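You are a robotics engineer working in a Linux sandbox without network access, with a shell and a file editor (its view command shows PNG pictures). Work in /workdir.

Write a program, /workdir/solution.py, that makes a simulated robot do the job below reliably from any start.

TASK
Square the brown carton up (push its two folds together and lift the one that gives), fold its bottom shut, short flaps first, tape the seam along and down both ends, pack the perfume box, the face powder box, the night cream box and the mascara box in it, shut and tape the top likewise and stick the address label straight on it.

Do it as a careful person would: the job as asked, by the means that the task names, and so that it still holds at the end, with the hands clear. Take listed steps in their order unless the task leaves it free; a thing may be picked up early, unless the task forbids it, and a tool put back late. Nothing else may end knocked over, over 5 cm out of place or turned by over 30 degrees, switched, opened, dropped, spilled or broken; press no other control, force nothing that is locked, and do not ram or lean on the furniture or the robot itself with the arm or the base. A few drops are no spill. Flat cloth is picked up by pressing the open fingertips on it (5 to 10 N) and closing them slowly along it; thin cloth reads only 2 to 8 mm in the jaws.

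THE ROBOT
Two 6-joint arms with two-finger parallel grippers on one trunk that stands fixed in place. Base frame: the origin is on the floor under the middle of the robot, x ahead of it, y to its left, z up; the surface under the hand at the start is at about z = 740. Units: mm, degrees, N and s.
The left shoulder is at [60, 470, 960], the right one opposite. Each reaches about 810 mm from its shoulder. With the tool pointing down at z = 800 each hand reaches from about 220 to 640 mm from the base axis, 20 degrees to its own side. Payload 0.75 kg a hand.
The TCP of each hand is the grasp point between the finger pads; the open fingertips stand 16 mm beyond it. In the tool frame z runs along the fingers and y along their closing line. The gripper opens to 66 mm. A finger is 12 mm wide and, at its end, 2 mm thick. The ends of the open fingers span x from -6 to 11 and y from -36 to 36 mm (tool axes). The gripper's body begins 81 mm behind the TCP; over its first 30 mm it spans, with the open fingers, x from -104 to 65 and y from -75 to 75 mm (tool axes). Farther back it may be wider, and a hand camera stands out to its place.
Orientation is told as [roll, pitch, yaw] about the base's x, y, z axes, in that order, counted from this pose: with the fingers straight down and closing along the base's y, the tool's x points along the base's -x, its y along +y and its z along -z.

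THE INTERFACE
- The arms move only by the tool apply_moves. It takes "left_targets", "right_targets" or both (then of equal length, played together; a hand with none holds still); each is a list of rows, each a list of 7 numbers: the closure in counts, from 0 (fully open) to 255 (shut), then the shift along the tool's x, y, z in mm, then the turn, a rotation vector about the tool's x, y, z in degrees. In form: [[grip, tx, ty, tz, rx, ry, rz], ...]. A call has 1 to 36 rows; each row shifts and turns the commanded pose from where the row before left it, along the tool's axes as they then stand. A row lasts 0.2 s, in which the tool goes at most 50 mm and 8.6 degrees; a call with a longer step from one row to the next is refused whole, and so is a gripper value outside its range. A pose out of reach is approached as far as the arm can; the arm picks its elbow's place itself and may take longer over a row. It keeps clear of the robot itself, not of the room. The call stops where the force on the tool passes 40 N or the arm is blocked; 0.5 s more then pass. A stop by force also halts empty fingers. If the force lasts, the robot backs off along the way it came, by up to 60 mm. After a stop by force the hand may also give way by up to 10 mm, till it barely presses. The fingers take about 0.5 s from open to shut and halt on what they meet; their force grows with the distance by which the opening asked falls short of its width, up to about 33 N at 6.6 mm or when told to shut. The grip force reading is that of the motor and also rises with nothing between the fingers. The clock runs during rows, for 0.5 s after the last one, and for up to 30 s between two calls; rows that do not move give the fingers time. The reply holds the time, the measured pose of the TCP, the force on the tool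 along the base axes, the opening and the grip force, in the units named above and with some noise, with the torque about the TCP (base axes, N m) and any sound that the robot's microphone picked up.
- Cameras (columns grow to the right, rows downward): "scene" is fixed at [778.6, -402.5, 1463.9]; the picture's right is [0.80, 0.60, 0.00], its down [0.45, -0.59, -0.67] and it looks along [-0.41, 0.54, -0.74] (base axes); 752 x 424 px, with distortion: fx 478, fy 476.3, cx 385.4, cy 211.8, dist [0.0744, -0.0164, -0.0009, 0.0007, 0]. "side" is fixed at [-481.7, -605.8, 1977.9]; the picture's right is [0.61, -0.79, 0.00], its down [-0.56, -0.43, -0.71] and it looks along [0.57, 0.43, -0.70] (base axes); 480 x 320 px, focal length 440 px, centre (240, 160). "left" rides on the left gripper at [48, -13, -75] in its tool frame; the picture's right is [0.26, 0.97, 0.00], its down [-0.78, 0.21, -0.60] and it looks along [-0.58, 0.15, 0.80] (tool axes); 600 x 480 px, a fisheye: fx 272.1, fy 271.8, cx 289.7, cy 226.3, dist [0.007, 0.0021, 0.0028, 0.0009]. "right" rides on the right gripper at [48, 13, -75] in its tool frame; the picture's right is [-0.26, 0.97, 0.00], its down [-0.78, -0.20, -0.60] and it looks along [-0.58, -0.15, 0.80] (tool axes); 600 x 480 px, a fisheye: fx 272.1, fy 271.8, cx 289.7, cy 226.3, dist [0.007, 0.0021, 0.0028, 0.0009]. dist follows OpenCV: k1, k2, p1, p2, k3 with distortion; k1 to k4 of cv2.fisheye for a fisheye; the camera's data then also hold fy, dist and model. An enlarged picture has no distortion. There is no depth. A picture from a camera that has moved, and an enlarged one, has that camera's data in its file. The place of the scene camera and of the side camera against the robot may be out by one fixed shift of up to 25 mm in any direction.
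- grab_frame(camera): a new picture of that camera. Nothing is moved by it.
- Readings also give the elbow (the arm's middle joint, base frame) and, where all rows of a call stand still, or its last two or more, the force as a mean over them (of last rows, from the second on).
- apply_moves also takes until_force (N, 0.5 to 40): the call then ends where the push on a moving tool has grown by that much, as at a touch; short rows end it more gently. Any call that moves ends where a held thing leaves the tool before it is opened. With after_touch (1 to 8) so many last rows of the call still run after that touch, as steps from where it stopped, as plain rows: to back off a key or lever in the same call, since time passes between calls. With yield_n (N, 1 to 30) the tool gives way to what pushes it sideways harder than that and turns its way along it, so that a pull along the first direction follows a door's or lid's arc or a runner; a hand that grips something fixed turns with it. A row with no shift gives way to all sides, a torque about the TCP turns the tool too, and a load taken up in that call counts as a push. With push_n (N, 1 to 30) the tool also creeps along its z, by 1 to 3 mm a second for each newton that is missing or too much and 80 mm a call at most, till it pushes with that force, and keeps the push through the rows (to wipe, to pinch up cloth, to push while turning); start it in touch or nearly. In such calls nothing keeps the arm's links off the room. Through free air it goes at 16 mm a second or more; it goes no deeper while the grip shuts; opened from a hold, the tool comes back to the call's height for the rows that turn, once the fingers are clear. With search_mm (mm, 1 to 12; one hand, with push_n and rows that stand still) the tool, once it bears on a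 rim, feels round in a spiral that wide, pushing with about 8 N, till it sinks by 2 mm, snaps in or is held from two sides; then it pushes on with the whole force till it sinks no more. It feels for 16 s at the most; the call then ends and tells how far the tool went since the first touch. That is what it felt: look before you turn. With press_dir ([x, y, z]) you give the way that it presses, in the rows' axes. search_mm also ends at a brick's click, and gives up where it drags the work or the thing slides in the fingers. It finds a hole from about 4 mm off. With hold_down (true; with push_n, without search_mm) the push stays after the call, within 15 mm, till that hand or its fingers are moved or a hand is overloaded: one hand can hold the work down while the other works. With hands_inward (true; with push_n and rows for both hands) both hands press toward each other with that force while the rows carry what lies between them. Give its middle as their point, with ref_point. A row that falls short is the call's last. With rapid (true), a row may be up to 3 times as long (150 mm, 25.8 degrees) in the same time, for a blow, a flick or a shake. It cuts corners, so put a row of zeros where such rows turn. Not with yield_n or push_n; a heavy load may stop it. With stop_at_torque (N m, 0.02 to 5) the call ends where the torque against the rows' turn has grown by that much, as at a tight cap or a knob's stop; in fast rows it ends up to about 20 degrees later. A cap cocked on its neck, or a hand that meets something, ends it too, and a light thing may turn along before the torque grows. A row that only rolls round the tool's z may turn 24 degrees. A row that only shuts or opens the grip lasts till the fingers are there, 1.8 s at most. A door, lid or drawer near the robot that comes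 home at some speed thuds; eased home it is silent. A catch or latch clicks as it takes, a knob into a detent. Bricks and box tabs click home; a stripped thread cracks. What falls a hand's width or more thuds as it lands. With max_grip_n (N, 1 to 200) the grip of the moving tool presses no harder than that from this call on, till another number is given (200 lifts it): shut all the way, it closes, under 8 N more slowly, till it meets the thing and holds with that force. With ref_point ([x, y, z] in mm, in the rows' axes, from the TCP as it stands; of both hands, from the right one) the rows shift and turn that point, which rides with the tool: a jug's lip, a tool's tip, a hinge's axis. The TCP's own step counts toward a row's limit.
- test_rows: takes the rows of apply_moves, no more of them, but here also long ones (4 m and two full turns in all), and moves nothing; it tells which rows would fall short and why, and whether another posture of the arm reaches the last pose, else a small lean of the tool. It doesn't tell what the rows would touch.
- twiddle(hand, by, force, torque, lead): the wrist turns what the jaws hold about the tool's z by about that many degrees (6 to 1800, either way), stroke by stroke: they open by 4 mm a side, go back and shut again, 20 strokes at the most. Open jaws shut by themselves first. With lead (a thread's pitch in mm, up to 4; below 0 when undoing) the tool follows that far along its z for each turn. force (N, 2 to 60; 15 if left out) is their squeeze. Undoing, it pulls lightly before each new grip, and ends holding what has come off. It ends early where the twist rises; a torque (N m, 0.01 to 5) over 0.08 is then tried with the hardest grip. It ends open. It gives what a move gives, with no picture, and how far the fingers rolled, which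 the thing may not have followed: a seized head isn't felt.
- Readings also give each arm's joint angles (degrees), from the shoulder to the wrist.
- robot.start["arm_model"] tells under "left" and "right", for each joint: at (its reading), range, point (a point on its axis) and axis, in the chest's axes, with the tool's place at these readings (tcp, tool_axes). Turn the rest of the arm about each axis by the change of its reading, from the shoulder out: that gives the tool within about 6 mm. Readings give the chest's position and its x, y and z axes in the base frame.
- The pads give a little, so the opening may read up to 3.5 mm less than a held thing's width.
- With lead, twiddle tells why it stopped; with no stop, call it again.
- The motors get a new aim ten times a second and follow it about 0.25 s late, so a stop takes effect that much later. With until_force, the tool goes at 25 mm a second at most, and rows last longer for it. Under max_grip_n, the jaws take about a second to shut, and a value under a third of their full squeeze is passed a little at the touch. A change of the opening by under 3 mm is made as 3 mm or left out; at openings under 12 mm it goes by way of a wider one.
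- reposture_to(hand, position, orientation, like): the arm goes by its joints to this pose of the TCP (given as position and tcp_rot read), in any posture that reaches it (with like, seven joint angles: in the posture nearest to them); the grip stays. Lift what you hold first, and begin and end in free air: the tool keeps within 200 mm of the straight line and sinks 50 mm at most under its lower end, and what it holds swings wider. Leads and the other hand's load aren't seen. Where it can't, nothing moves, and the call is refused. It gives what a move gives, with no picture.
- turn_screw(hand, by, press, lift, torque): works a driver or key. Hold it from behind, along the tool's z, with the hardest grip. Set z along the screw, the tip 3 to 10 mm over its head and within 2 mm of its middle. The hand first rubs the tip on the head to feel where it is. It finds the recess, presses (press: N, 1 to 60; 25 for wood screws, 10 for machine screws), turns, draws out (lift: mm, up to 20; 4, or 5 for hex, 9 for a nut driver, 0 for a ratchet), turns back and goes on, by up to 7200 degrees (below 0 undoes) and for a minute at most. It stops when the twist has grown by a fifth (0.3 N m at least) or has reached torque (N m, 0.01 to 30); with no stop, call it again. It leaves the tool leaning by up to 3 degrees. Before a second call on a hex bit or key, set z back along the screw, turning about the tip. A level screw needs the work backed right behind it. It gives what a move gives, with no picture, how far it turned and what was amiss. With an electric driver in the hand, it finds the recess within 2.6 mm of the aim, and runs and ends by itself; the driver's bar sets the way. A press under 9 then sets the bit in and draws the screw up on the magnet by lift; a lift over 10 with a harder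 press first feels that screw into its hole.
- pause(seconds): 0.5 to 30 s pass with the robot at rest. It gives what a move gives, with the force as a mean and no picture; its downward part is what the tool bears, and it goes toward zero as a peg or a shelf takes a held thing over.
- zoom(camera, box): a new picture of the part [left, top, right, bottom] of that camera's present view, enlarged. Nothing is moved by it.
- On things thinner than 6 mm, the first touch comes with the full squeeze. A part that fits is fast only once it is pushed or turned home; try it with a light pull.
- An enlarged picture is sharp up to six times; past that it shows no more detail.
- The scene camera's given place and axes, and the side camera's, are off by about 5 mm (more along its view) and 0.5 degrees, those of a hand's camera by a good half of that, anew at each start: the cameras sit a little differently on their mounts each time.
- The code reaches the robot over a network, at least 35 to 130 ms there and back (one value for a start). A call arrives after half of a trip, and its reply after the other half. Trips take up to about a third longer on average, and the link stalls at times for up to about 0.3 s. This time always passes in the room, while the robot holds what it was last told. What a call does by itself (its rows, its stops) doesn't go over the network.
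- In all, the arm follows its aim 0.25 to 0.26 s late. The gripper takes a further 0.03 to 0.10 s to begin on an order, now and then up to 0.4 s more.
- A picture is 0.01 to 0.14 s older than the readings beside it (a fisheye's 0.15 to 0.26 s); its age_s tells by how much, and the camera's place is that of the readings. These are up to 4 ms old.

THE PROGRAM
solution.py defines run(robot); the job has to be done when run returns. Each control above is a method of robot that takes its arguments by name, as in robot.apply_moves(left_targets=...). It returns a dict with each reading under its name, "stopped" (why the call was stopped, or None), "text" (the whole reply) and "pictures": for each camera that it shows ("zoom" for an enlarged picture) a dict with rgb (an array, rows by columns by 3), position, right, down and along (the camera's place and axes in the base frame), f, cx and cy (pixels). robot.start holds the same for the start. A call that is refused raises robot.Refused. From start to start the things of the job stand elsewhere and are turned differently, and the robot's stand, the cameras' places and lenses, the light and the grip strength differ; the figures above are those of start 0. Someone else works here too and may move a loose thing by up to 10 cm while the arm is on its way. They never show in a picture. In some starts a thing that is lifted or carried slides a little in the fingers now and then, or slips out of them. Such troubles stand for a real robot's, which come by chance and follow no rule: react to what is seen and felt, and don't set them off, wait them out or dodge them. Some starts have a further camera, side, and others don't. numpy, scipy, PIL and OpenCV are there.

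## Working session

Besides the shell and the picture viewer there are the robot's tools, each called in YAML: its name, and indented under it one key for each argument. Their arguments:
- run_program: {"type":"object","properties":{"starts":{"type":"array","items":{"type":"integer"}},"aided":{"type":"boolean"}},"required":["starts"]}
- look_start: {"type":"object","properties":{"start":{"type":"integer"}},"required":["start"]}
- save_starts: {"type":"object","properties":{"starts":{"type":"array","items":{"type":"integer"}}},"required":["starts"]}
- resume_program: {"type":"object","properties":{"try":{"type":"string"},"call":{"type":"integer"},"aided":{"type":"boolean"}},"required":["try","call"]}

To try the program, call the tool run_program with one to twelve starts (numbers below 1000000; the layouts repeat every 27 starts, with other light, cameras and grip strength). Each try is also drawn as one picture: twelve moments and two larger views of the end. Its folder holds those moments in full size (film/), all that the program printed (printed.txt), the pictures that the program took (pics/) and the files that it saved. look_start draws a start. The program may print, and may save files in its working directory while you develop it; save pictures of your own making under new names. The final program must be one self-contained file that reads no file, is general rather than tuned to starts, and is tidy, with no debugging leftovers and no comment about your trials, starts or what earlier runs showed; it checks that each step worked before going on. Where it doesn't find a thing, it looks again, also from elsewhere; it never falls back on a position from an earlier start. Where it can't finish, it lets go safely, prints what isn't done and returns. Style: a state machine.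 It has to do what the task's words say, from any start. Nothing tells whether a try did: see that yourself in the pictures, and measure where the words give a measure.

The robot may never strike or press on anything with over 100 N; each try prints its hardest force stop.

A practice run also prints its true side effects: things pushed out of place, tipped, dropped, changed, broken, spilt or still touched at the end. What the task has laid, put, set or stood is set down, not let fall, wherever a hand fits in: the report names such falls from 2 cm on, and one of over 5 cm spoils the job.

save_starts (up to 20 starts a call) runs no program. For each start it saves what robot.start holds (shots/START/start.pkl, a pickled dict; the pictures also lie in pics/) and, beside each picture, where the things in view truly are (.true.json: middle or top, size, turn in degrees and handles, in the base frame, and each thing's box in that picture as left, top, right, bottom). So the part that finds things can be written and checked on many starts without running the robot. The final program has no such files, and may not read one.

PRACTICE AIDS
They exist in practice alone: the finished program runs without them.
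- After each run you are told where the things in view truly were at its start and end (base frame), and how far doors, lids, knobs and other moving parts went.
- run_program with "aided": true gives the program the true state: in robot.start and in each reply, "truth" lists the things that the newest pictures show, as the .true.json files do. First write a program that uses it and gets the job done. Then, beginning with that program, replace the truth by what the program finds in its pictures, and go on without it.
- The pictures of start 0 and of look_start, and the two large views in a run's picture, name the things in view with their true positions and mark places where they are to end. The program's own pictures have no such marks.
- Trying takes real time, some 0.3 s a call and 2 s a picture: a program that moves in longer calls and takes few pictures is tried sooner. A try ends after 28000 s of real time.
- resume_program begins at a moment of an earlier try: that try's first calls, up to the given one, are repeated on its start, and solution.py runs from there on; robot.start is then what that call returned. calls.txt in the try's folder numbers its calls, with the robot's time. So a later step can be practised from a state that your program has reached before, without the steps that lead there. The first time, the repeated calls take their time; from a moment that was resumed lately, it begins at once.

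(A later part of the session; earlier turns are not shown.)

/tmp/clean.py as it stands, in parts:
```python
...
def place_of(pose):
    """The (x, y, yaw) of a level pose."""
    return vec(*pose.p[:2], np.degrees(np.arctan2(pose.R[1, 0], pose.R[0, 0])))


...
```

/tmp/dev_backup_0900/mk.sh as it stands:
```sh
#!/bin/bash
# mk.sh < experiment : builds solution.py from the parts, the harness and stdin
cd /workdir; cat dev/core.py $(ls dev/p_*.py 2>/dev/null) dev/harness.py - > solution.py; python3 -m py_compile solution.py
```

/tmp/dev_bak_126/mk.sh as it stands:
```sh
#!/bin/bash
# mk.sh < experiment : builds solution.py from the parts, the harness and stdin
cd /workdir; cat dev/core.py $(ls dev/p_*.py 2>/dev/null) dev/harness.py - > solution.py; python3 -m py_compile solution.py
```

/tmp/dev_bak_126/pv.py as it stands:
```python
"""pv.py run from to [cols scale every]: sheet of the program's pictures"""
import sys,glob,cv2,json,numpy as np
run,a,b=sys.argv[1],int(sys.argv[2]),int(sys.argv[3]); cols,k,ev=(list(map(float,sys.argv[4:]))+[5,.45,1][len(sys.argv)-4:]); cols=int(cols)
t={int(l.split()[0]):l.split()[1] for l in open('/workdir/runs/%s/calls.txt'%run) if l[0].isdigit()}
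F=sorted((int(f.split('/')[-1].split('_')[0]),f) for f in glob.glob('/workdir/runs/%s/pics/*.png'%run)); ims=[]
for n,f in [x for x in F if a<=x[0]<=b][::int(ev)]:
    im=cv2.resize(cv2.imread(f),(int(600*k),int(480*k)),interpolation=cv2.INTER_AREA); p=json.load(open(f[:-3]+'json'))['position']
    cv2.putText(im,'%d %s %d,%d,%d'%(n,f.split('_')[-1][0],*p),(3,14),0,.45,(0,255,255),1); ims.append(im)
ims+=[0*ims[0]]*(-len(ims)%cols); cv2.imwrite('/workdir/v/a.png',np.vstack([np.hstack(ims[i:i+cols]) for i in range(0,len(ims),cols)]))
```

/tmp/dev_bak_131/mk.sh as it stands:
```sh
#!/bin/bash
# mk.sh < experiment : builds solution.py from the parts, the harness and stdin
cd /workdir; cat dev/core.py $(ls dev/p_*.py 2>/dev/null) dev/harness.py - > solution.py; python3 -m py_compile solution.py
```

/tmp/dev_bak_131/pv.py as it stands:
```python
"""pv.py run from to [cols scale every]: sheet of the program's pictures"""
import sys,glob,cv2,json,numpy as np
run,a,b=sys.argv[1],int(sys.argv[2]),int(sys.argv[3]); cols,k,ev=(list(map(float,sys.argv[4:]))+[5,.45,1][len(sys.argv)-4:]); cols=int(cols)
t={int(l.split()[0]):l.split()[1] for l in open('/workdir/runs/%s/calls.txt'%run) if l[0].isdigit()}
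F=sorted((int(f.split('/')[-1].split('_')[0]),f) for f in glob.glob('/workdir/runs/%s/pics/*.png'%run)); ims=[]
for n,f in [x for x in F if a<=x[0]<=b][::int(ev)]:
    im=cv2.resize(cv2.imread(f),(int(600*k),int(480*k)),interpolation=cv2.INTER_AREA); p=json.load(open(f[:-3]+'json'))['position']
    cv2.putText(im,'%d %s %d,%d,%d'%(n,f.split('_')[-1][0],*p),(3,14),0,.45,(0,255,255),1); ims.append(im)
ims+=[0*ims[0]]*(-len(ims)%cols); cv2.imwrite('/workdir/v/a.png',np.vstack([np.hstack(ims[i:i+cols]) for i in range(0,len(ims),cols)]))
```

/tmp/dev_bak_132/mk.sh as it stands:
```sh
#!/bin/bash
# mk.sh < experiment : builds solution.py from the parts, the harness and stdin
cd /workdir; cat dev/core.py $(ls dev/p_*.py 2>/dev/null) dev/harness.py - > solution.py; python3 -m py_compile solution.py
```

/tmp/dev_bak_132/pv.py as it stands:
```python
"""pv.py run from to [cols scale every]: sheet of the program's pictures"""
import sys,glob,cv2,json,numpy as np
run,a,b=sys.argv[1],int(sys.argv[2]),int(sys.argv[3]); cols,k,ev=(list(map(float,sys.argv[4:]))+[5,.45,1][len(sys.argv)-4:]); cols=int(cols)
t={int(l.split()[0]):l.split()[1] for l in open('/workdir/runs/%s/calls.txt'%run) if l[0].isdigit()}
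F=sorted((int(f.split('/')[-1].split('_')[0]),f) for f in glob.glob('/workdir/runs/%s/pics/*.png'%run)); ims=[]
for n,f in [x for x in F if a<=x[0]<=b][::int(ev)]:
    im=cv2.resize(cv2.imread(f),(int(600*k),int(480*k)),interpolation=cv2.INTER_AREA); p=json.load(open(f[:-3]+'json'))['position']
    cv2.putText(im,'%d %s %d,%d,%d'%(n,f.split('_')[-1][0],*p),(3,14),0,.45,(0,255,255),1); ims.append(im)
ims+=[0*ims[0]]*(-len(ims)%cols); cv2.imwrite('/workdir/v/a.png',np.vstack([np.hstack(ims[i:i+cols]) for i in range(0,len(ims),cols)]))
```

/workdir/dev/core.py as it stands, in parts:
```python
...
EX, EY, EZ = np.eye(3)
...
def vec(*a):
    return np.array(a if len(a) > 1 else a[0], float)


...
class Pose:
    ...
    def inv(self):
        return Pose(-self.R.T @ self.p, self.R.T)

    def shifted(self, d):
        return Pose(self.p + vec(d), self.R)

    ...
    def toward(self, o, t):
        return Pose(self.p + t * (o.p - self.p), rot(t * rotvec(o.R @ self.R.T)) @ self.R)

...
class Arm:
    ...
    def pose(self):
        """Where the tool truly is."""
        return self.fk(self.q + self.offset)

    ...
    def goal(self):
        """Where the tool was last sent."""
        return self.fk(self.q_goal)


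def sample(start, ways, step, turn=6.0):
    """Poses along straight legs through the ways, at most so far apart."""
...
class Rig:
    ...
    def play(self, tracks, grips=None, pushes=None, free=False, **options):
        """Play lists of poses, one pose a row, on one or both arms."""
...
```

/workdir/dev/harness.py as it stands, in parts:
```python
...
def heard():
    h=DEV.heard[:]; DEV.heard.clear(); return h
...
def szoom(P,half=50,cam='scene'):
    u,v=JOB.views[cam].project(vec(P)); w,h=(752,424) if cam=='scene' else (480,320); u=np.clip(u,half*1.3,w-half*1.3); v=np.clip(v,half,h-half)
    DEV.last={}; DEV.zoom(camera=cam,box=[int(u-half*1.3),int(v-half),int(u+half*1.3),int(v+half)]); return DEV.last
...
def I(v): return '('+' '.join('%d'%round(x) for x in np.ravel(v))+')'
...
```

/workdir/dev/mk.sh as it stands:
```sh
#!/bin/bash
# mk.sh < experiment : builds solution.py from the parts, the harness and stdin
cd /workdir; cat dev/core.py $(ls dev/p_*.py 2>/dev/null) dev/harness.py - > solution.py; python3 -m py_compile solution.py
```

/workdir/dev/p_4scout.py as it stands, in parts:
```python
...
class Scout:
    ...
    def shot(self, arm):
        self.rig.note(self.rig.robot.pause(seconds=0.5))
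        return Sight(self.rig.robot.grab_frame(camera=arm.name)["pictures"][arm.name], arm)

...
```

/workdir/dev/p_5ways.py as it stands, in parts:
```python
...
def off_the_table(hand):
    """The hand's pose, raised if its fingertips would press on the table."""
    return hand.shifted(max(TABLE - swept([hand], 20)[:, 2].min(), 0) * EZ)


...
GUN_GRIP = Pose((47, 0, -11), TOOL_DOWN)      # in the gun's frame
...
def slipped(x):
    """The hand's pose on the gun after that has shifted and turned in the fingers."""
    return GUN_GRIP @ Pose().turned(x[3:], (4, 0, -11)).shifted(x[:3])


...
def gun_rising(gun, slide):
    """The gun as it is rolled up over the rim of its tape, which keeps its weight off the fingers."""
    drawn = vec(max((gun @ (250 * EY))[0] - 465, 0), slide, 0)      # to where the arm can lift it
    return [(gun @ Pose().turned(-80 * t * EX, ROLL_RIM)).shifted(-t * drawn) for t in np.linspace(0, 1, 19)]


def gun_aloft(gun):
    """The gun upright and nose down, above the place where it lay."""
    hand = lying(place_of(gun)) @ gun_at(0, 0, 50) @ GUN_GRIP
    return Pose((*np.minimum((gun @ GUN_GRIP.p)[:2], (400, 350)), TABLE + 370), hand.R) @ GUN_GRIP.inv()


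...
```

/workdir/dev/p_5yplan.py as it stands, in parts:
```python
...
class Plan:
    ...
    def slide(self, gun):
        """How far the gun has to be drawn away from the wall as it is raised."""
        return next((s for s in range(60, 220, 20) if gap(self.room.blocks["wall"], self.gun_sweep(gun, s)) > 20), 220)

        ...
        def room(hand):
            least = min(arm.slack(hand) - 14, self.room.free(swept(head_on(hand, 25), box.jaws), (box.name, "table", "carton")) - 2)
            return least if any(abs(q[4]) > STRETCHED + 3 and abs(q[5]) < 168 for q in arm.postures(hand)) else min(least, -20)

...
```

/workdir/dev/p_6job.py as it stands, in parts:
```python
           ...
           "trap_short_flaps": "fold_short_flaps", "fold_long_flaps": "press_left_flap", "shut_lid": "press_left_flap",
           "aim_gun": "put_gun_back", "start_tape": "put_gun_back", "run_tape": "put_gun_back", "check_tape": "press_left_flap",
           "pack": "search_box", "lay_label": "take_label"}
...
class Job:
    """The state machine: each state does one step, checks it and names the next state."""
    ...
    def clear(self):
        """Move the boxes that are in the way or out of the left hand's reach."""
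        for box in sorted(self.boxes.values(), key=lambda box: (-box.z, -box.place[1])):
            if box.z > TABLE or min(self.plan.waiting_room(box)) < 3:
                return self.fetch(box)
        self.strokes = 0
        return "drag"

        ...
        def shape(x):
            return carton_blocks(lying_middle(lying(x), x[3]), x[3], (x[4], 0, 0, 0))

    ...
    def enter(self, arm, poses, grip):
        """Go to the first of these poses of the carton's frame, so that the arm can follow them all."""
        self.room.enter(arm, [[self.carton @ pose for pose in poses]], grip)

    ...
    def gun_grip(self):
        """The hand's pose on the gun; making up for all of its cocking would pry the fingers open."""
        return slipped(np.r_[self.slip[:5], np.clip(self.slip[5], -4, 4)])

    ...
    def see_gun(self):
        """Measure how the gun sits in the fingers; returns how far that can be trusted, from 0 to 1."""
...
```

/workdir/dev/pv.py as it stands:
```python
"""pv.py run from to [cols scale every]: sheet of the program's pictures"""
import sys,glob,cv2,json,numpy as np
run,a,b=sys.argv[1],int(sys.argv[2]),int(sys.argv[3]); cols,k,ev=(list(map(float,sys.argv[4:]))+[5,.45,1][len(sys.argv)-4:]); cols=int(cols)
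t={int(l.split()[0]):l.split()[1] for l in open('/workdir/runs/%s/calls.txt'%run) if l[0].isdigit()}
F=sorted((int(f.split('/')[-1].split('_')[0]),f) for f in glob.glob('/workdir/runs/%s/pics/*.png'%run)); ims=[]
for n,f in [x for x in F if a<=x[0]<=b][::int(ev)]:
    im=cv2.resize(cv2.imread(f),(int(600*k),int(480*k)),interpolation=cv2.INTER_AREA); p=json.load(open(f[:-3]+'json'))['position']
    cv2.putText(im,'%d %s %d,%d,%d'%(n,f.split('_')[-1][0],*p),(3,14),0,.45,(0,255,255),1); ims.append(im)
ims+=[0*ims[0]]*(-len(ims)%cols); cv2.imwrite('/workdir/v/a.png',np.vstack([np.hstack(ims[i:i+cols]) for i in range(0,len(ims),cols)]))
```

resume_program:
  try: "132_start186"
  call: 1108
  aided: true

```text
start 186: the program ran to its end; ended at 1802 s after 27 calls; force stops 0; side effects: pc carton back top is still touched; picture: runs/133_start186/film.png
truly, at the start (base frame, mm): perfume box middle [330.0, 302.0, 757.0], turned -179.0 degrees; brown carton inside top [448.0, 107.0, 813.0], turned -115.0 degrees; face powder box middle [401.0, -224.0, 752.0], turned -21.0 degrees; night cream box middle [552.0, 250.0, 758.0], turned -74.0 degrees; mascara box middle [350.0, -346.0, 751.0], turned -81.0 degrees; address label middle [532.0, -281.0, 815.0], turned -73.0 degrees; brown carton right bottom flap middle [340.0, -30.0, 744.0], turned to -0.0 degrees (shut 90.0, open 0.0); brown carton right wall middle [410.0, -63.0, 744.0], turned to 2.0 degrees (shut 90.0, open 0.0); brown carton back bottom flap middle [350.0, -1.0, 751.0], turned to 0.0 degrees (shut 90.0, open 0.0); brown carton back wall middle [423.0, -36.0, 751.0], turned to 178.0 degrees (shut 90.0, open 0.0); brown carton right top flap middle [480.0, -96.0, 744.0],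 turned to -0.0 degrees (shut 90.0, open 0.0); brown carton back top flap middle [497.0, -71.0, 751.0], turned to 0.0 degrees (shut 90.0, open 0.0); brown carton left bottom flap middle [426.0, 151.0, 748.0], turned to 0.0 degrees (shut 90.0, open 0.0); brown carton front bottom flap middle [410.0, 125.0, 742.0], turned to 0.0 degrees (shut 90.0, open 0.0); brown carton left wall middle [496.0, 118.0, 748.0], turned to 2.0 degrees (shut 90.0, open 0.0); brown carton front top flap middle [557.0, 55.0, 742.0], turned to 0.0 degrees (shut 90.0, open 0.0)
truly, at the end (base frame, mm): perfume box middle [358.0, 92.0, 764.0], turned 111.0 degrees; brown carton inside top [383.0, 103.0, 748.0], turned 21.0 degrees; face powder box middle [425.0, 117.0, 759.0], turned -68.0 degrees; night cream box middle [426.0, 118.0, 789.0], turned -159.0 degrees; mascara box middle [359.0, 90.0, 792.0], turned 112.0 degrees; address label middle [532.0, -281.0, 815.0], turned -73.0 degrees; brown carton back top flap middle [395.0, 69.0, 833.0], turned to 90.2 degrees (shut 90.0, open 0.0); brown carton back wall middle [408.0, 36.0, 787.0], turned to 90.1 degrees (shut 90.0, open 0.0); brown carton left top flap middle [321.0, 80.0, 829.0], turned to 89.8 degrees (shut 90.0, open 0.0); brown carton front top flap middle [370.0, 137.0, 833.0], turned to 90.2 degrees (shut 90.0, open 0.0); brown carton back bottom flap middle [395.0, 69.0, 742.0], turned to 90.0 degrees (shut 90.0, open 0.0); brown carton left wall middle [287.0, 67.0, 787.0], turned to 89.9 degrees (shut 90.0, open 0.0); brown carton left bottom flap middle [321.0, 80.0, 745.0], turned to 89.7 degrees (shut 90.0, open 0.0); red tape gun middle [546.0, 365.0, 789.0], turned -23.0 degrees; label feeder middle [592.0, -263.0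, 777.0], turned -73.0 degrees; carton leaflet middle [817.0, 54.0, 873.0], turned -80.0 degrees
truly, parts that move: brown carton right bottom flap turns from 90 (shut) to 0 (open) degrees: -0 at the start, -0.7 to 101.2 on the way, 89.7 at the end; brown carton right wall turns from 90 (shut) to 0 (open) degrees: 2 at the start, 2 to 135 on the way, 89.9 at the end; brown carton back bottom flap turns from 90 (shut) to 0 (open) degrees: 0 at the start, -1.5 to 90.3 on the way, 90 at the end; brown carton back wall turns from 90 (shut) to 0 (open) degrees: 178 at the start, 45 to 178 on the way, 90.1 at the end; brown carton right top flap turns from 90 (shut) to 0 (open) degrees: -0 at the start, -1.3 to 93.1 on the way, 89.8 at the end; brown carton back top flap turns from 90 (shut) to 0 (open) degrees: 0 at the start, -81.5 to 90.3 on the way, 90.2 at the end; brown carton left bottom flap turns from 90 (shut) to 0 (open) degrees: 0 at the start, 0 to 94.1 on the way, 89.7 at the end; brown carton front bottom flap turns from 90 (shut) to 0 (open) degrees: 0 at the start, -1.5 to 90.3 on the way, 90 at the end
957)', [797.0, 1117.0])
12 (422 371 989) (3 3 -1) g in gun (97 25 4) w 19.1 slip [ 4.5  0.1  6.2 -0.  -3.1 -0.7] ('(416 390 933)', [768.0, 1099.0])
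   [1133 stop: stopped in row 2 (left hand): the held thing left the tool; the comman]
put_gun_back: stopped in row 2 (left hand): the held thing left the tool; the commanded pose is now the measured one
== end at back_off (call 1135, 1802 s) 2 to do
------------------------------------------------------------------------------------------------------------------------------------------------------------------------------------------------------------------------------------------------------------------------------------------------------------------------------------------------------------------------------------------------------------------------------------------------------------------------------------------------------------------------------------------------------------------------------------------------------------------------------------------------------------------------------------------------------------------------------------------------------------------------------------------------------------------------------------------------------------------------------------------------------------------------------------------------------------------------------------------------------------------------------------------------------------------------------------------------------------------------------------------------------------------------------------------------------------------------------------------------------------------------------------------------------------------------------------------------------------------------------------------------------------------------------------------------------------------------------------------------------------------------------------------------------------------------------------------------------------------------------------------------------------------------------------------------------------------------------------------------------------------------------------------------------------------------------------------------------------------------------------------------------------------------------------------------------------------------------------------------------------------------------------------------------------------------------------------------------------------------------------------------------------------------------------
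```

```bash
cd /workdir && grep -v "^---" runs/133_start186/printed.txt | cut -c1-200; ls runs/133_start186/pics | grep png | tr '\n' ' '; python3 dev/pv.py 133_start186 0 9999 4 0.6
```

```text
restored (np.float64(57.2585011498762), '/workdir/runs/132_start186/snap_1108.key', 1108, 1775.8)
== put_gun_back (call 1108, 1776 s)
[ 4.8  0.1  2.8  0.1  4.6 -6.3] [482.4 436.3 -21. ] 100
   enter left 0 [ -9.  16. 100.  81. 116. 107.] [  6.  42.  87.  -1.  56. -10.] 33
travel left the left arm is not where it was sent [ -0.8  23.5  92.3  88.3  96.  106.2] [  7.7  25.   90.  101.   74.5  99.9]
33
2 (406 353 1095) (1 3 1) g in gun (89 -46 -2) w 20.9 slip [ 4.8  0.1  2.5  0.1  4.8 -6.6] ('(370 388 1058)', [892.0, 1223.0])
4 (409 356 1074) (1 3 1) g in gun (95 -32 0) w 20.7 slip [ 4.9  0.1  3.4 -0.   3.2 -5.7] ('(378 389 1030)', [864.0, 1197.0])
6 (412 360 1053) (1 3 1) g in gun (98 -18 6) w 20.0 slip [ 4.8 -0.   4.6 -0.2 -1.3 -4.4] ('(385 388 1005)', [841.0, 1169.0])
8 (415 364 1033) (1 4 1) g in gun (100 -5 9) w 19.4 slip [ 4.7  0.1  5.2 -0.1 -3.3 -2.3] ('(393 389 981)', [822.0, 1140.0])
10 (419 367 1011) (2 3 1) g in gun (99 9 8) w 19.1 slip [ 4.7  0.1  5.7 -0.1 -3.8 -1. ] ('(404 389 957)', [797.0, 1117.0])
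12 (422 371 989) (3 3 -1) g in gun (97 25 4) w 19.1 slip [ 4.5  0.1  6.2 -0.  -3.1 -0.7] ('(416 390 933)', [768.0, 1099.0])
   [1133 stop: stopped in row 2 (left hand): the held thing left the tool; the comman]
put_gun_back: stopped in row 2 (left hand): the held thing left the tool; the commanded pose is now the measured one
== end at back_off (call 1135, 1802 s) 2 to do
1176_left.png 1183_left.png 1186_left.png 1189_left.png 1192_left.png 1196_left.png 1199_left.png 
```

View /workdir/v/a.png

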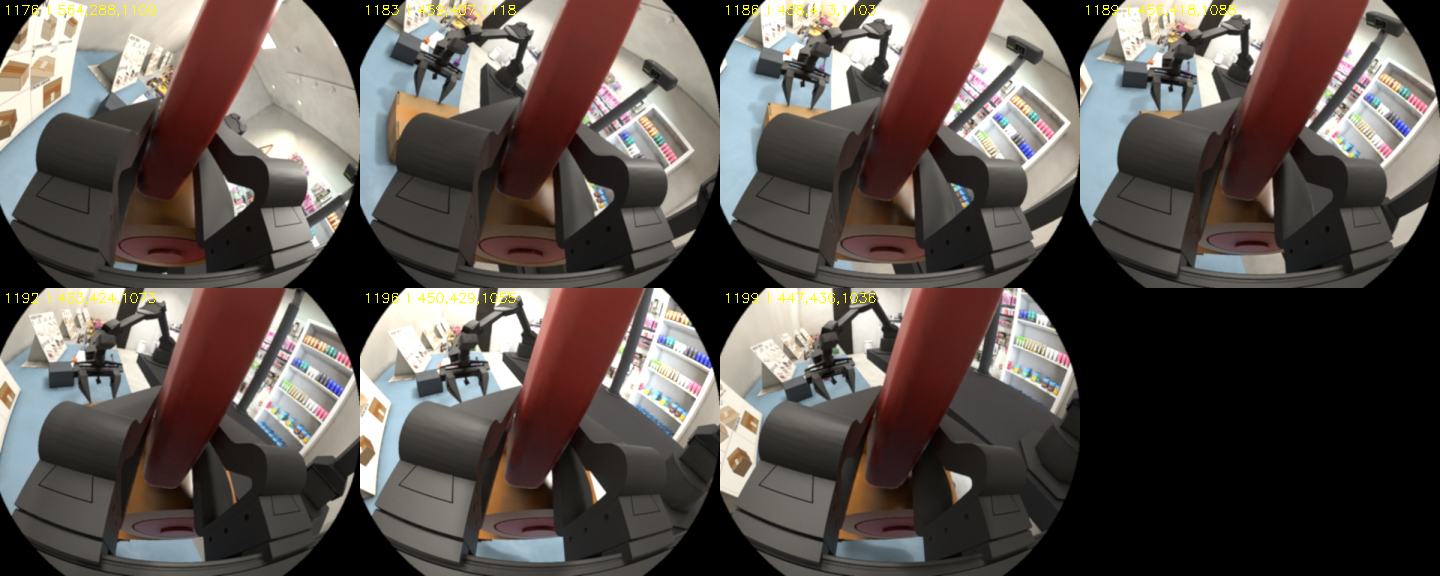

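```bash
cd /workdir; cat > /tmp/x1.txt <<'E'
END='check_tape'
def before(j):
    j.troubles.clear()
    def put(self):
        rig,left,gun=self.rig,self.left,self.gun_home
        self.see_gun(); print(self.slip, place_of(gun), self.plan.slide(gun))
        guns=[gun_aloft(gun)]+gun_rising(gun,self.plan.slide(gun))[::-1]
        paths=[[off_the_table(pose@self.gun_grip.toward(GUN_GRIP,share)) for pose in guns] for share in (0,.5,1)]
        hands=paths[self.room.enter(left,paths,None,("table","clutter"))]
        tr=sample(left.goal,[hands[1].shifted(10*EZ),*hands[2:8]],18,5); print(len(tr))
        rig.play({left:tr[:10]})
        for i,p in enumerate(sample(tr[9],tr[10:22],4,1.7)):
            try: rig.play({left:[p]})
            except Trouble:
                self.scout.shot(left); szoom(left.pose.p-100*EZ,90); print(left.width); raise
            self.see_gun(); t=DEV.last.get('red tape gun'); G=left.pose@slipped(self.slip).inv()
            print(i,I(left.pose.p),I(left.pose.p-left.goal.p),'g in gun',I(-100*G.R[2]),'w',left.width,'slip',self.slip,t and (I(left.pose.inv()@vec(t['handles'][0])),I(left.pose.inv()@vec(t['centre']))),*heard())
        return 'check_tape'
    Job.put_gun_back=put
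def after(j):
    global END
    END=j.state
E
dev/mk.sh < /tmp/x1.txt
```

```text
(no output)
```

resume_program:
  try: "132_start186"
  call: 1108
  aided: true

```text
start 186: the program ran to its end; ended at 1869 s after 116 calls; force stops 0; side effects: pc carton back top is still touched; pc gun is still touched; picture: runs/134_start186/film.png
truly, at the start (base frame, mm): perfume box middle [330.0, 302.0, 757.0], turned -179.0 degrees; brown carton inside top [448.0, 107.0, 813.0], turned -115.0 degrees; face powder box middle [401.0, -224.0, 752.0], turned -21.0 degrees; night cream box middle [552.0, 250.0, 758.0], turned -74.0 degrees; mascara box middle [350.0, -346.0, 751.0], turned -81.0 degrees; address label middle [532.0, -281.0, 815.0], turned -73.0 degrees; brown carton right bottom flap middle [340.0, -30.0, 744.0], turned to -0.0 degrees (shut 90.0, open 0.0); brown carton right wall middle [410.0, -63.0, 744.0], turned to 2.0 degrees (shut 90.0, open 0.0); brown carton back bottom flap middle [350.0, -1.0, 751.0], turned to 0.0 degrees (shut 90.0, open 0.0); brown carton back wall middle [423.0, -36.0, 751.0], turned to 178.0 degrees (shut 90.0, open 0.0); brown carton right top flap middle [480.0, -96.0, 744.0], turned to -0.0 degrees (shut 90.0, open 0.0); brown carton back top flap middle [497.0, -71.0, 751.0], turned to 0.0 degrees (shut 90.0, open 0.0); brown carton left bottom flap middle [426.0, 151.0, 748.0], turned to 0.0 degrees (shut 90.0, open 0.0); brown carton front bottom flap middle [410.0, 125.0, 742.0], turned to 0.0 degrees (shut 90.0, open 0.0); brown carton left wall middle [496.0, 118.0, 748.0], turned to 2.0 degrees (shut 90.0, open 0.0); brown carton front top flap middle [557.0, 55.0, 742.0], turned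 to 0.0 degrees (shut 90.0, open 0.0)
truly, at the end (base frame, mm): brown carton middle [357.0, 170.0, 787.0], turned 21.0 degrees; address label middle [532.0, -281.0, 815.0], turned -73.0 degrees; brown carton back top flap middle [395.0, 69.0, 833.0], turned to 90.0 degrees (shut 90.0, open 0.0); brown carton back wall middle [408.0, 36.0, 787.0], turned to 90.1 degrees (shut 90.0, open 0.0); red tape gun middle [469.0, 394.0, 844.0], turned -26.0 degrees; brown carton left top flap middle [321.0, 80.0, 829.0], turned to 89.7 degrees (shut 90.0, open 0.0); brown carton front top flap middle [370.0, 137.0, 833.0], turned to 90.0 degrees (shut 90.0, open 0.0); brown carton back bottom flap middle [395.0, 69.0, 742.0], turned to 90.0 degrees (shut 90.0, open 0.0); brown carton left wall middle [287.0, 67.0, 787.0], turned to 89.9 degrees (shut 90.0, open 0.0); label feeder middle [592.0, -263.0, 777.0], turned -73.0 degrees; carton leaflet middle [817.0, 54.0, 873.0], turned -80.0 degrees
truly, parts that move: brown carton right bottom flap turns from 90 (shut) to 0 (open) degrees: -0 at the start, -0 to -0 on the way, -0 at the end; brown carton right wall turns from 90 (shut) to 0 (open) degrees: 2 at the start, 2 to 89.9 on the way, 89.9 at the end; brown carton back bottom flap turns from 90 (shut) to 0 (open) degrees: 0 at the start, 0 to 90 on the way, 90 at the end; brown carton back wall turns from 90 (shut) to 0 (open) degrees: 178 at the start, 90.1 to 178 on the way, 90.1 at the end; brown carton right top flap turns from 90 (shut) to 0 (open) degrees: -0 at the start, -0 to -0 on the way, -0 at the end; brown carton back top flap turns from 90 (shut) to 0 (open) degrees: 0 at the start, 0 to 90.2 on the way, 90 at the end; brown carton left bottom flap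 turns from 90 (shut) to 0 (open) degrees: 0 at the start, 0 to 0 on the way, 0 at the end; brown carton front bottom flap turns from 90 (shut) to 0 (open) degrees: 0 at the start, 0 to 0 on the way, 0 at the end
91) (3 4 -2) g in gun (55 83 -8) w 18.9 slip [-0.1  0.   7.5 -0.  -4.7  0.7] ('(49 8 -20)', '(-44 25 -13)')
34 (437 390 889) (3 5 -1) g in gun (53 84 -8) w 18.9 slip [-0.3  0.   7.5 -0.  -4.7  0.6] ('(49 8 -20)', '(-45 25 -13)')
35 (437 389 885) (3 4 -1) g in gun (51 86 -8) w 18.9 slip [-0.4  0.   7.7 -0.1 -4.7  0.7] ('(49 8 -20)', '(-44 25 -13)')
== end at check_tape (call 1224, 1869 s) 2 to do
------------------------------------------------------------------------------------------------------------------------------------------------------------------------------------------------------------------------------------------------------------------------------------------------------------------------------------------------------------------------------------------------------------------------------------------------------------------------------------------------------------------------------------------------------------------------------------------------------------------------------------------------------------------------------------------------------------------------------------------------------------------------------------------------------------------------------------------------------------------------------------------------------------------------------------------------------------------------------------------------------------------------------------------------------------------------------------------------------------------------------------------------------------------------------------------------------------------------------------------------------------------------------------------------------------------------------------------------------------------------------------------------------------------------------------------------------------------------------------------------------------------------------------------------------------------------------------------------------------------------------------------------------------------------------------------------------------------------------------------------------------------------------------------------------------------------------------------------------------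------------------------------------------------------------------------------------------------------------------------------------------------------------------------------------------------------------------------------------------------------------------------------------------------------------------------
```

```bash
cd /workdir && grep -v "^---" runs/134_start186/printed.txt | cut -c1-200; ls runs/134_start186/pics | grep png | tr '\n' ' '
```

```text
restored (np.float64(57.2585011498762), '/workdir/runs/132_start186/snap_1108.key', 1108, 1775.8)
== put_gun_back (call 1108, 1776 s)
[ 4.8  0.1  2.8  0.1  4.6 -6.4] [482.4 436.3 -21. ] 100
   enter left 0 [ -9.  16. 100.  81. 116. 107.] [  6.  42.  87.  -1.  56. -10.] 33
travel left the left arm is not where it was sent [ -0.9  23.2  92.6  88.2  95.8 106.1] [  7.7  25.   90.  101.   74.5  99.9]
33
0 (422 367 1006) (4 2 -1) g in gun (99 12 11) w 19.1 slip [ 4.9  0.2  5.7  0.1 -6.5 -1. ] ('(41 11 -22)', '(-52 26 -15)')
1 (422 368 1003) (4 3 -1) g in gun (99 12 12) w 19.1 slip [ 4.7  0.1  7.1  0.1 -7.   0.4] ('(42 11 -21)', '(-52 26 -15)')
2 (422 369 1000) (4 3 -1) g in gun (98 16 10) w 19.1 slip [ 4.9 -0.1  4.7 -0.2 -6.  -0.5] ('(41 10 -22)', '(-51 27 -14)')
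3 (422 369 996) (3 3 -1) g in gun (98 18 11) w 19.1 slip [ 5.  -0.   5.  -0.  -6.7 -0. ] ('(42 10 -21)', '(-51 26 -14)')
4 (422 370 992) (3 3 -1) g in gun (98 19 11) w 19.1 slip [ 4.9  0.1  6.6  0.1 -7.1  1.1] ('(43 11 -20)', '(-51 27 -15)')
5 (423 370 989) (3 3 -1) g in gun (97 22 11) w 19.1 slip [ 4.9 -0.   5.8  0.1 -7.2  0.8] ('(42 10 -20)', '(-51 27 -14)')
6 (423 370 985) (3 2 -2) g in gun (96 26 10) w 19.1 slip [ 4.9 -0.1  5.8 -0.  -7.   0.4] ('(43 10 -21)', '(-51 27 -14)')
7 (424 371 982) (4 3 -1) g in gun (95 29 10) w 19.1 slip [ 4.9 -0.1  5.4  0.  -6.8  0.1] ('(43 11 -20)', '(-50 27 -14)')
8 (424 372 979) (3 3 -1) g in gun (95 31 9) w 19.1 slip [ 4.9 -0.1  5.6 -0.  -6.8  0.3] ('(44 11 -21)', '(-50 27 -14)')
9 (425 373 975) (3 3 -1) g in gun (94 33 9) w 19.1 slip [ 5.  -0.1  5.5  0.  -6.8  0.3] ('(44 11 -21)', '(-50 27 -14)')
10 (425 374 972) (2 3 0) g in gun (93 35 9) w 19.1 slip [ 5.1 -0.   5.3  0.  -6.9  0.5] ('(44 10 -20)', '(-49 27 -14)')
11 (425 374 969) (2 3 0) g in gun (92 38 8) w 19.1 slip [ 5.2 -0.   5.4 -0.  -6.9  0.5] ('(44 10 -21)', '(-50 27 -14)')
12 (426 375 965) (3 3 -1) g in gun (91 42 3) w 19.1 slip [ 5.   0.1  5.9 -0.1 -4.5 -0.2] ('(43 10 -21)', '(-50 27 -14)')
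13 (427 375 961) (3 3 -1) g in gun (89 45 3) w 19.1 slip [ 4.7  0.   6.1 -0.  -4.5 -0.4] ('(44 10 -20)', '(-49 27 -14)')
14 (427 377 958) (3 4 -1) g in gun (88 47 3) w 19.1 slip [ 4.5  0.1  6.1 -0.1 -4.5 -0.4] ('(44 11 -21)', '(-49 26 -13)')
15 (427 377 954) (2 3 -1) g in gun (87 49 2) w 19.1 slip [ 4.2  0.1  6.2 -0.  -4.3 -0.3] ('(45 11 -21)', '(-49 27 -14)')
16 (428 378 951) (3 4 -1) g in gun (86 51 2) w 19.1 slip [ 4.   0.1  6.4 -0.  -4.4 -0.2] ('(45 10 -20)', '(-49 27 -14)')
17 (428 378 948) (2 3 -1) g in gun (85 53 1) w 19.1 slip [ 3.7  0.   6.6 -0.  -4.4 -0.2] ('(45 9 -21)', '(-48 27 -14)')
18 (430 378 944) (4 3 -1) g in gun (83 56 1) w 19.1 slip [ 3.4  0.   6.6 -0.1 -4.6 -0.1] ('(45 10 -21)', '(-48 27 -14)')
19 (430 379 940) (4 3 -1) g in gun (82 58 1) w 19.1 slip [ 3.2  0.   6.7 -0.1 -4.7  0. ] ('(45 10 -21)', '(-48 27 -13)')
20 (430 380 937) (3 3 -1) g in gun (80 60 0) w 18.9 slip [ 3.   0.   6.7 -0.  -4.7 -0. ] ('(46 10 -21)', '(-47 27 -14)')
21 (430 381 934) (3 3 -1) g in gun (78 62 -1) w 18.9 slip [ 2.7  0.   6.9 -0.  -4.4  0.1] ('(45 9 -21)', '(-48 27 -13)')
22 (430 381 931) (2 3 0) g in gun (77 64 -1) w 18.9 slip [ 2.5  0.   7.1 -0.1 -4.7  0.3] ('(46 9 -21)', '(-47 26 -13)')
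23 (432 382 927) (3 4 -1) g in gun (75 66 -2) w 18.9 slip [ 2.2  0.   7.1 -0.  -4.4  0.2] ('(46 9 -20)', '(-46 27 -14)')
24 (433 382 923) (4 3 -1) g in gun (73 68 -3) w 18.9 slip [ 2.   0.1  7.3 -0.1 -4.2  0.2] ('(47 9 -21)', '(-47 27 -13)')
25 (433 383 920) (4 4 -1) g in gun (71 70 -3) w 18.9 slip [ 1.6  0.   7.6 -0.1 -4.2  0. ] ('(47 9 -20)', '(-46 26 -14)')
26 (433 384 917) (3 4 0) g in gun (69 72 -4) w 18.9 slip [ 1.3  0.   7.3 -0.  -4.3  0. ] ('(48 9 -20)', '(-46 26 -13)')
27 (434 385 912) (3 4 -2) g in gun (68 74 -4) w 18.9 slip [ 1.   0.   7.4 -0.1 -4.4  0. ] ('(47 9 -20)', '(-46 27 -14)')
28 (435 386 909) (4 5 -1) g in gun (65 75 -5) w 18.9 slip [ 0.7  0.   7.4 -0.1 -4.5  0.2] ('(47 9 -21)', '(-45 26 -13)')
29 (435 387 905) (4 5 -1) g in gun (64 77 -5) w 18.9 slip [ 0.5  0.1  7.2 -0.  -4.4  0.6] ('(48 8 -20)', '(-46 26 -13)')
30 (436 387 902) (3 5 -1) g in gun (62 78 -6) w 18.9 slip [ 0.3  0.   7.4 -0.  -4.5  0.6] ('(48 8 -20)', '(-46 26 -13)')
31 (436 388 899) (3 5 -1) g in gun (60 80 -6) w 18.9 slip [ 0.1 -0.   7.5 -0.  -4.5  0.5] ('(48 8 -20)', '(-45 26 -13)')
32 (436 388 895) (3 4 -1) g in gun (58 81 -7) w 18.9 slip [-0.   0.   7.5 -0.  -4.6  0.6] ('(48 8 -21)', '(-45 25 -13)')
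33 (437 389 891) (3 4 -2) g in gun (55 83 -8) w 18.9 slip [-0.1  0.   7.5 -0.  -4.7  0.7] ('(49 8 -20)', '(-44 25 -13)')
34 (437 390 889) (3 5 -1) g in gun (53 84 -8) w 18.9 slip [-0.3  0.   7.5 -0.  -4.7  0.6] ('(49 8 -20)', '(-45 25 -13)')
35 (437 389 885) (3 4 -1) g in gun (51 86 -8) w 18.9 slip [-0.4  0.   7.7 -0.1 -4.7  0.7] ('(49 8 -20)', '(-44 25 -13)')
== end at check_tape (call 1224, 1869 s) 2 to do
1177_left.png 1185_left.png 1188_left.png 1191_left.png 1194_left.png 1197_left.png 1200_left.png 1203_left.png 1206_left.png 1209_left.png 1212_left.png 1215_left.png 1218_left.png 1221_left.png 1224_left.png 1227_left.png 1230_left.png 1233_left.png 1236_left.png 1239_left.png 1242_left.png 1245_left.png 1248_left.png 1251_left.png 1254_left.png 1257_left.png 1260_left.png 1263_left.png 1266_left.png 1269_left.png 1272_left.png 1275_left.png 1278_left.png 1281_left.png 1284_left.png 1287_left.png 1290_left.png 
```

```bash
cd /workdir && for f in runs/1[0-3]*_start*/printed.txt; do awk -v f=$f '/^== /{s=$2" "$4} /left the tool/ && !/stop:/{print f, s, substr($0,1,50)}' $f; done | sed 's/runs\///; s/\/printed.txt//'; echo; for f in runs/1[23]*_start*/printed.txt; do awk -v f=$f '/^== /{s=$2" "$4} /thud/{print f, s}' $f; done | sed 's/runs\///; s/\/printed.txt//' | tr '\n' ';'; ls runs | grep -c "^1[23]"
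```

```text
110_start28 clear 89, travel left stopped in row 8 (left hand): the held
110_start31 clear 104, clear: stopped in row 4 (left hand): the held thin
115_start31 clear 182, clear: stopped in row 4 (left hand): the held thin
120_start92 clear 106, clear: stopped in row 4 (left hand): the held thin
120_start93 clear 87, clear: stopped in row 5 (left hand): the held thin
120_start93 clear 115, clear: stopped in row 10 (left hand): the held thi
120_start96 pack 778, pack: stopped in row 1 (left hand): the held thing
124_start100 clear 86, clear: stopped in row 4 (left hand): the held thin
124_start121 pack 617, pack: stopped in row 4 (left hand): the held thing
124_start121 pack 775, pack: stopped in row 4 (left hand): the held thing
126_start142  clear: stopped in row 4 (left hand): the held thin
126_start159  put_gun_back: stopped in row 17 (left hand): the h
126_start161  pack: stopped in row 6 (left hand): the held thing
128_start161 clear 180, clear: stopped in row 3 (left hand): the held thin
132_start186 put_gun_back 1108, put_gun_back: stopped in row 17 (left hand): the h
133_start186 put_gun_back 1108, put_gun_back: stopped in row 2 (left hand): the he

120_start93 clear 115,;132_start190 check_label 1193,;63
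```

```bash
cd /workdir && sed -n 209,240p dev/p_4scout.py; sed -n '/def look_round/,/^$/p' dev/p_4scout.py; grep -n "gun" dev/p_6job.py | head -12;  grep -n "gun" dev/p_5yplan.py
```

```text
def find_gun(sights, area):
    """Search the pictures for the red hub, then for the handle beside it."""
    def redness(points):
        votes = vec([s.shows("red", points) for s in sights]).sum(0)
        return np.float32(votes / (votes + 0.5 + 3 * sum(s.shows("table", points) for s in sights)))

    hub, _ = scan(redness(level(*area, 4.0, GUN_Z + 25)), area[0], 4.0, (64, 64), (0,))
    places = [place_of(lying((*hub[:2], yaw)) @ Pose((-127, -27, 0))) for yaw in range(0, 360, 3)]
    handle = level((-55, -6), (115, 13), 6.0, 5)
    return fit_gun(sights, max(places, key=lambda x: redness(lying(x, GUN_Z) @ handle).mean()))[:2]


class Scout:
    """Takes the hand cameras to where they see."""

    def __init__(self, rig, room):
        self.rig, self.room = rig, room

    def shot(self, arm):
        self.rig.note(self.rig.robot.pause(seconds=0.5))
        return Sight(self.rig.robot.grab_frame(camera=arm.name)["pictures"][arm.name], arm)

    @staticmethod
    def looking(arm, target, distance, tilt, azimuth, roll):
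        """The tool pose whose camera looks at the target past the fingertips; angles count toward the arm's own side."""
        away = rot(arm.side * azimuth * EZ) @ vec(sind(tilt), 0, cosd(tilt))
        back = rot(arm.side * roll * EZ) @ ((arm.points[1] - target) * (1, 1, 0))
        return Pose(target + distance * away, tool_axes(-away, x=back) @ rot(16 * EY)) @ Pose((-48, 13 * arm.side, 75))

    def look(self, arm, target, distance, tilt, azimuth, roll=0):
        """A picture of the target from about there, as a list; it is empty if the arm cannot get there."""
    def look_round(self, arms, target, views, distance=300):
        """Pictures of the target by these arms, one after the other, each of which ends parked."""
        sights = []
        self.park(*arms)
        for arm in arms:
            for view in views:
                sights += self.look(arm, target, distance, *view)
            self.park(arm)
        if not sights:
            raise Trouble("no camera gets to where it should look")
        return sights

9:           "aim_gun": "put_gun_back", "start_tape": "put_gun_back", "run_tape": "put_gun_back", "check_tape": "press_left_flap",
49:            if name == "gun" and held:
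76:        """Put the gun back, let go of the lid and get both hands clear."""
77:        self.put_gun_back()
126:        self.gun = self.gun_home = lying(sure("tape gun", find_gun(sights, area), 0.3), GUN_Z)
128:        known = {"carton": flat_carton(lying(self.flat)), "gun": gun_blocks(self.gun), "feeder": feeder_blocks(self.label)}
133:        blocks.update(clutter=Clutter(sights, sum(known.values(), []), edge, end), gun=Group(known["gun"]),
135:        self.plan = Plan(self.rig, self.room, edge, self.flat, self.gun)
151:        others = [box for box in self.boxes.values() if box.name != name] + blocks["gun"].blocks + blocks["feeder"].blocks
631:        return "take_gun"
635:        """Where the right hand can hold the carton while the gun runs over it."""
640:    def note_gun(self, pose):
6:    """Each hand's poses at the station, in its frame, and the balls of the carton and the gun as they move there."""
9:        guns = [middle @ gun_at(*key) for key in TAPING[::2] + TAPING[-4:]]
10:        poses[left] += [gun @ GUN_GRIP for gun in guns]
15:        things += [block for gun in guns for block in gun_blocks(gun)]
57:    def __init__(self, rig, room, edge, flat, gun):
70:                               self.gun_sweep(gun, self.slide(gun)), *map(self.drag_sweep, legs), swept(hands)])
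93:        near, far = (lying(place, TABLE + z) @ gun_at(*key[:3]) @ GUN_GRIP for z, key in ((ON_BOTTOM, AGAINST_THE_END[0]), (ON_FLAPS, CUTTING[0])))
112:    def slide(self, gun):
113:        """How far the gun has to be drawn away from the wall as it is raised."""
114:        return next((s for s in range(60, 220, 20) if gap(self.room.blocks["wall"], self.gun_sweep(gun, s)) > 20), 220)
117:    def gun_sweep(gun, slide):
118:        poses = gun_rising(gun, slide)
119:        poses = poses[::3] + sample(poses[-1], [gun_aloft(gun)], 40, 15)
120:        return np.vstack([swept([p @ GUN_GRIP for p in poses], 66)] + [balls_of(gun_blocks(p)) for p in poses])
```

```bash
cd /workdir && grep -n "put_gun_back: stopped" -B3 -A14 runs/126_start159/printed.txt | cut -c1-160; ls runs/126_start159/film | tail -4; ls runs | grep "159"
```

```text
1-clear: the night cream box is not in the left hand
2-clear: no room for the right hand
3:put_gun_back: stopped in row 17 (left hand): the held thing left the tool; the commanded pose is now the measured one
4-The carton is packed, taped and labelled.
08_1103s.png
09_1359s.png
10_1673s.png
11_2009s.png
126_start159
```

```bash
cd /workdir && python3 -c "
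import cv2,numpy as np
a=[cv2.imread('runs/126_start159/film/'+f) for f in ('09_1359s.png','11_2009s.png')]; print(a[0].shape)
cv2.imwrite('v/a.png',np.hstack([cv2.resize(i,(700,int(700*i.shape[0]/i.shape[1]))) for i in a]))"
```

```text
(400, 640, 3)
```

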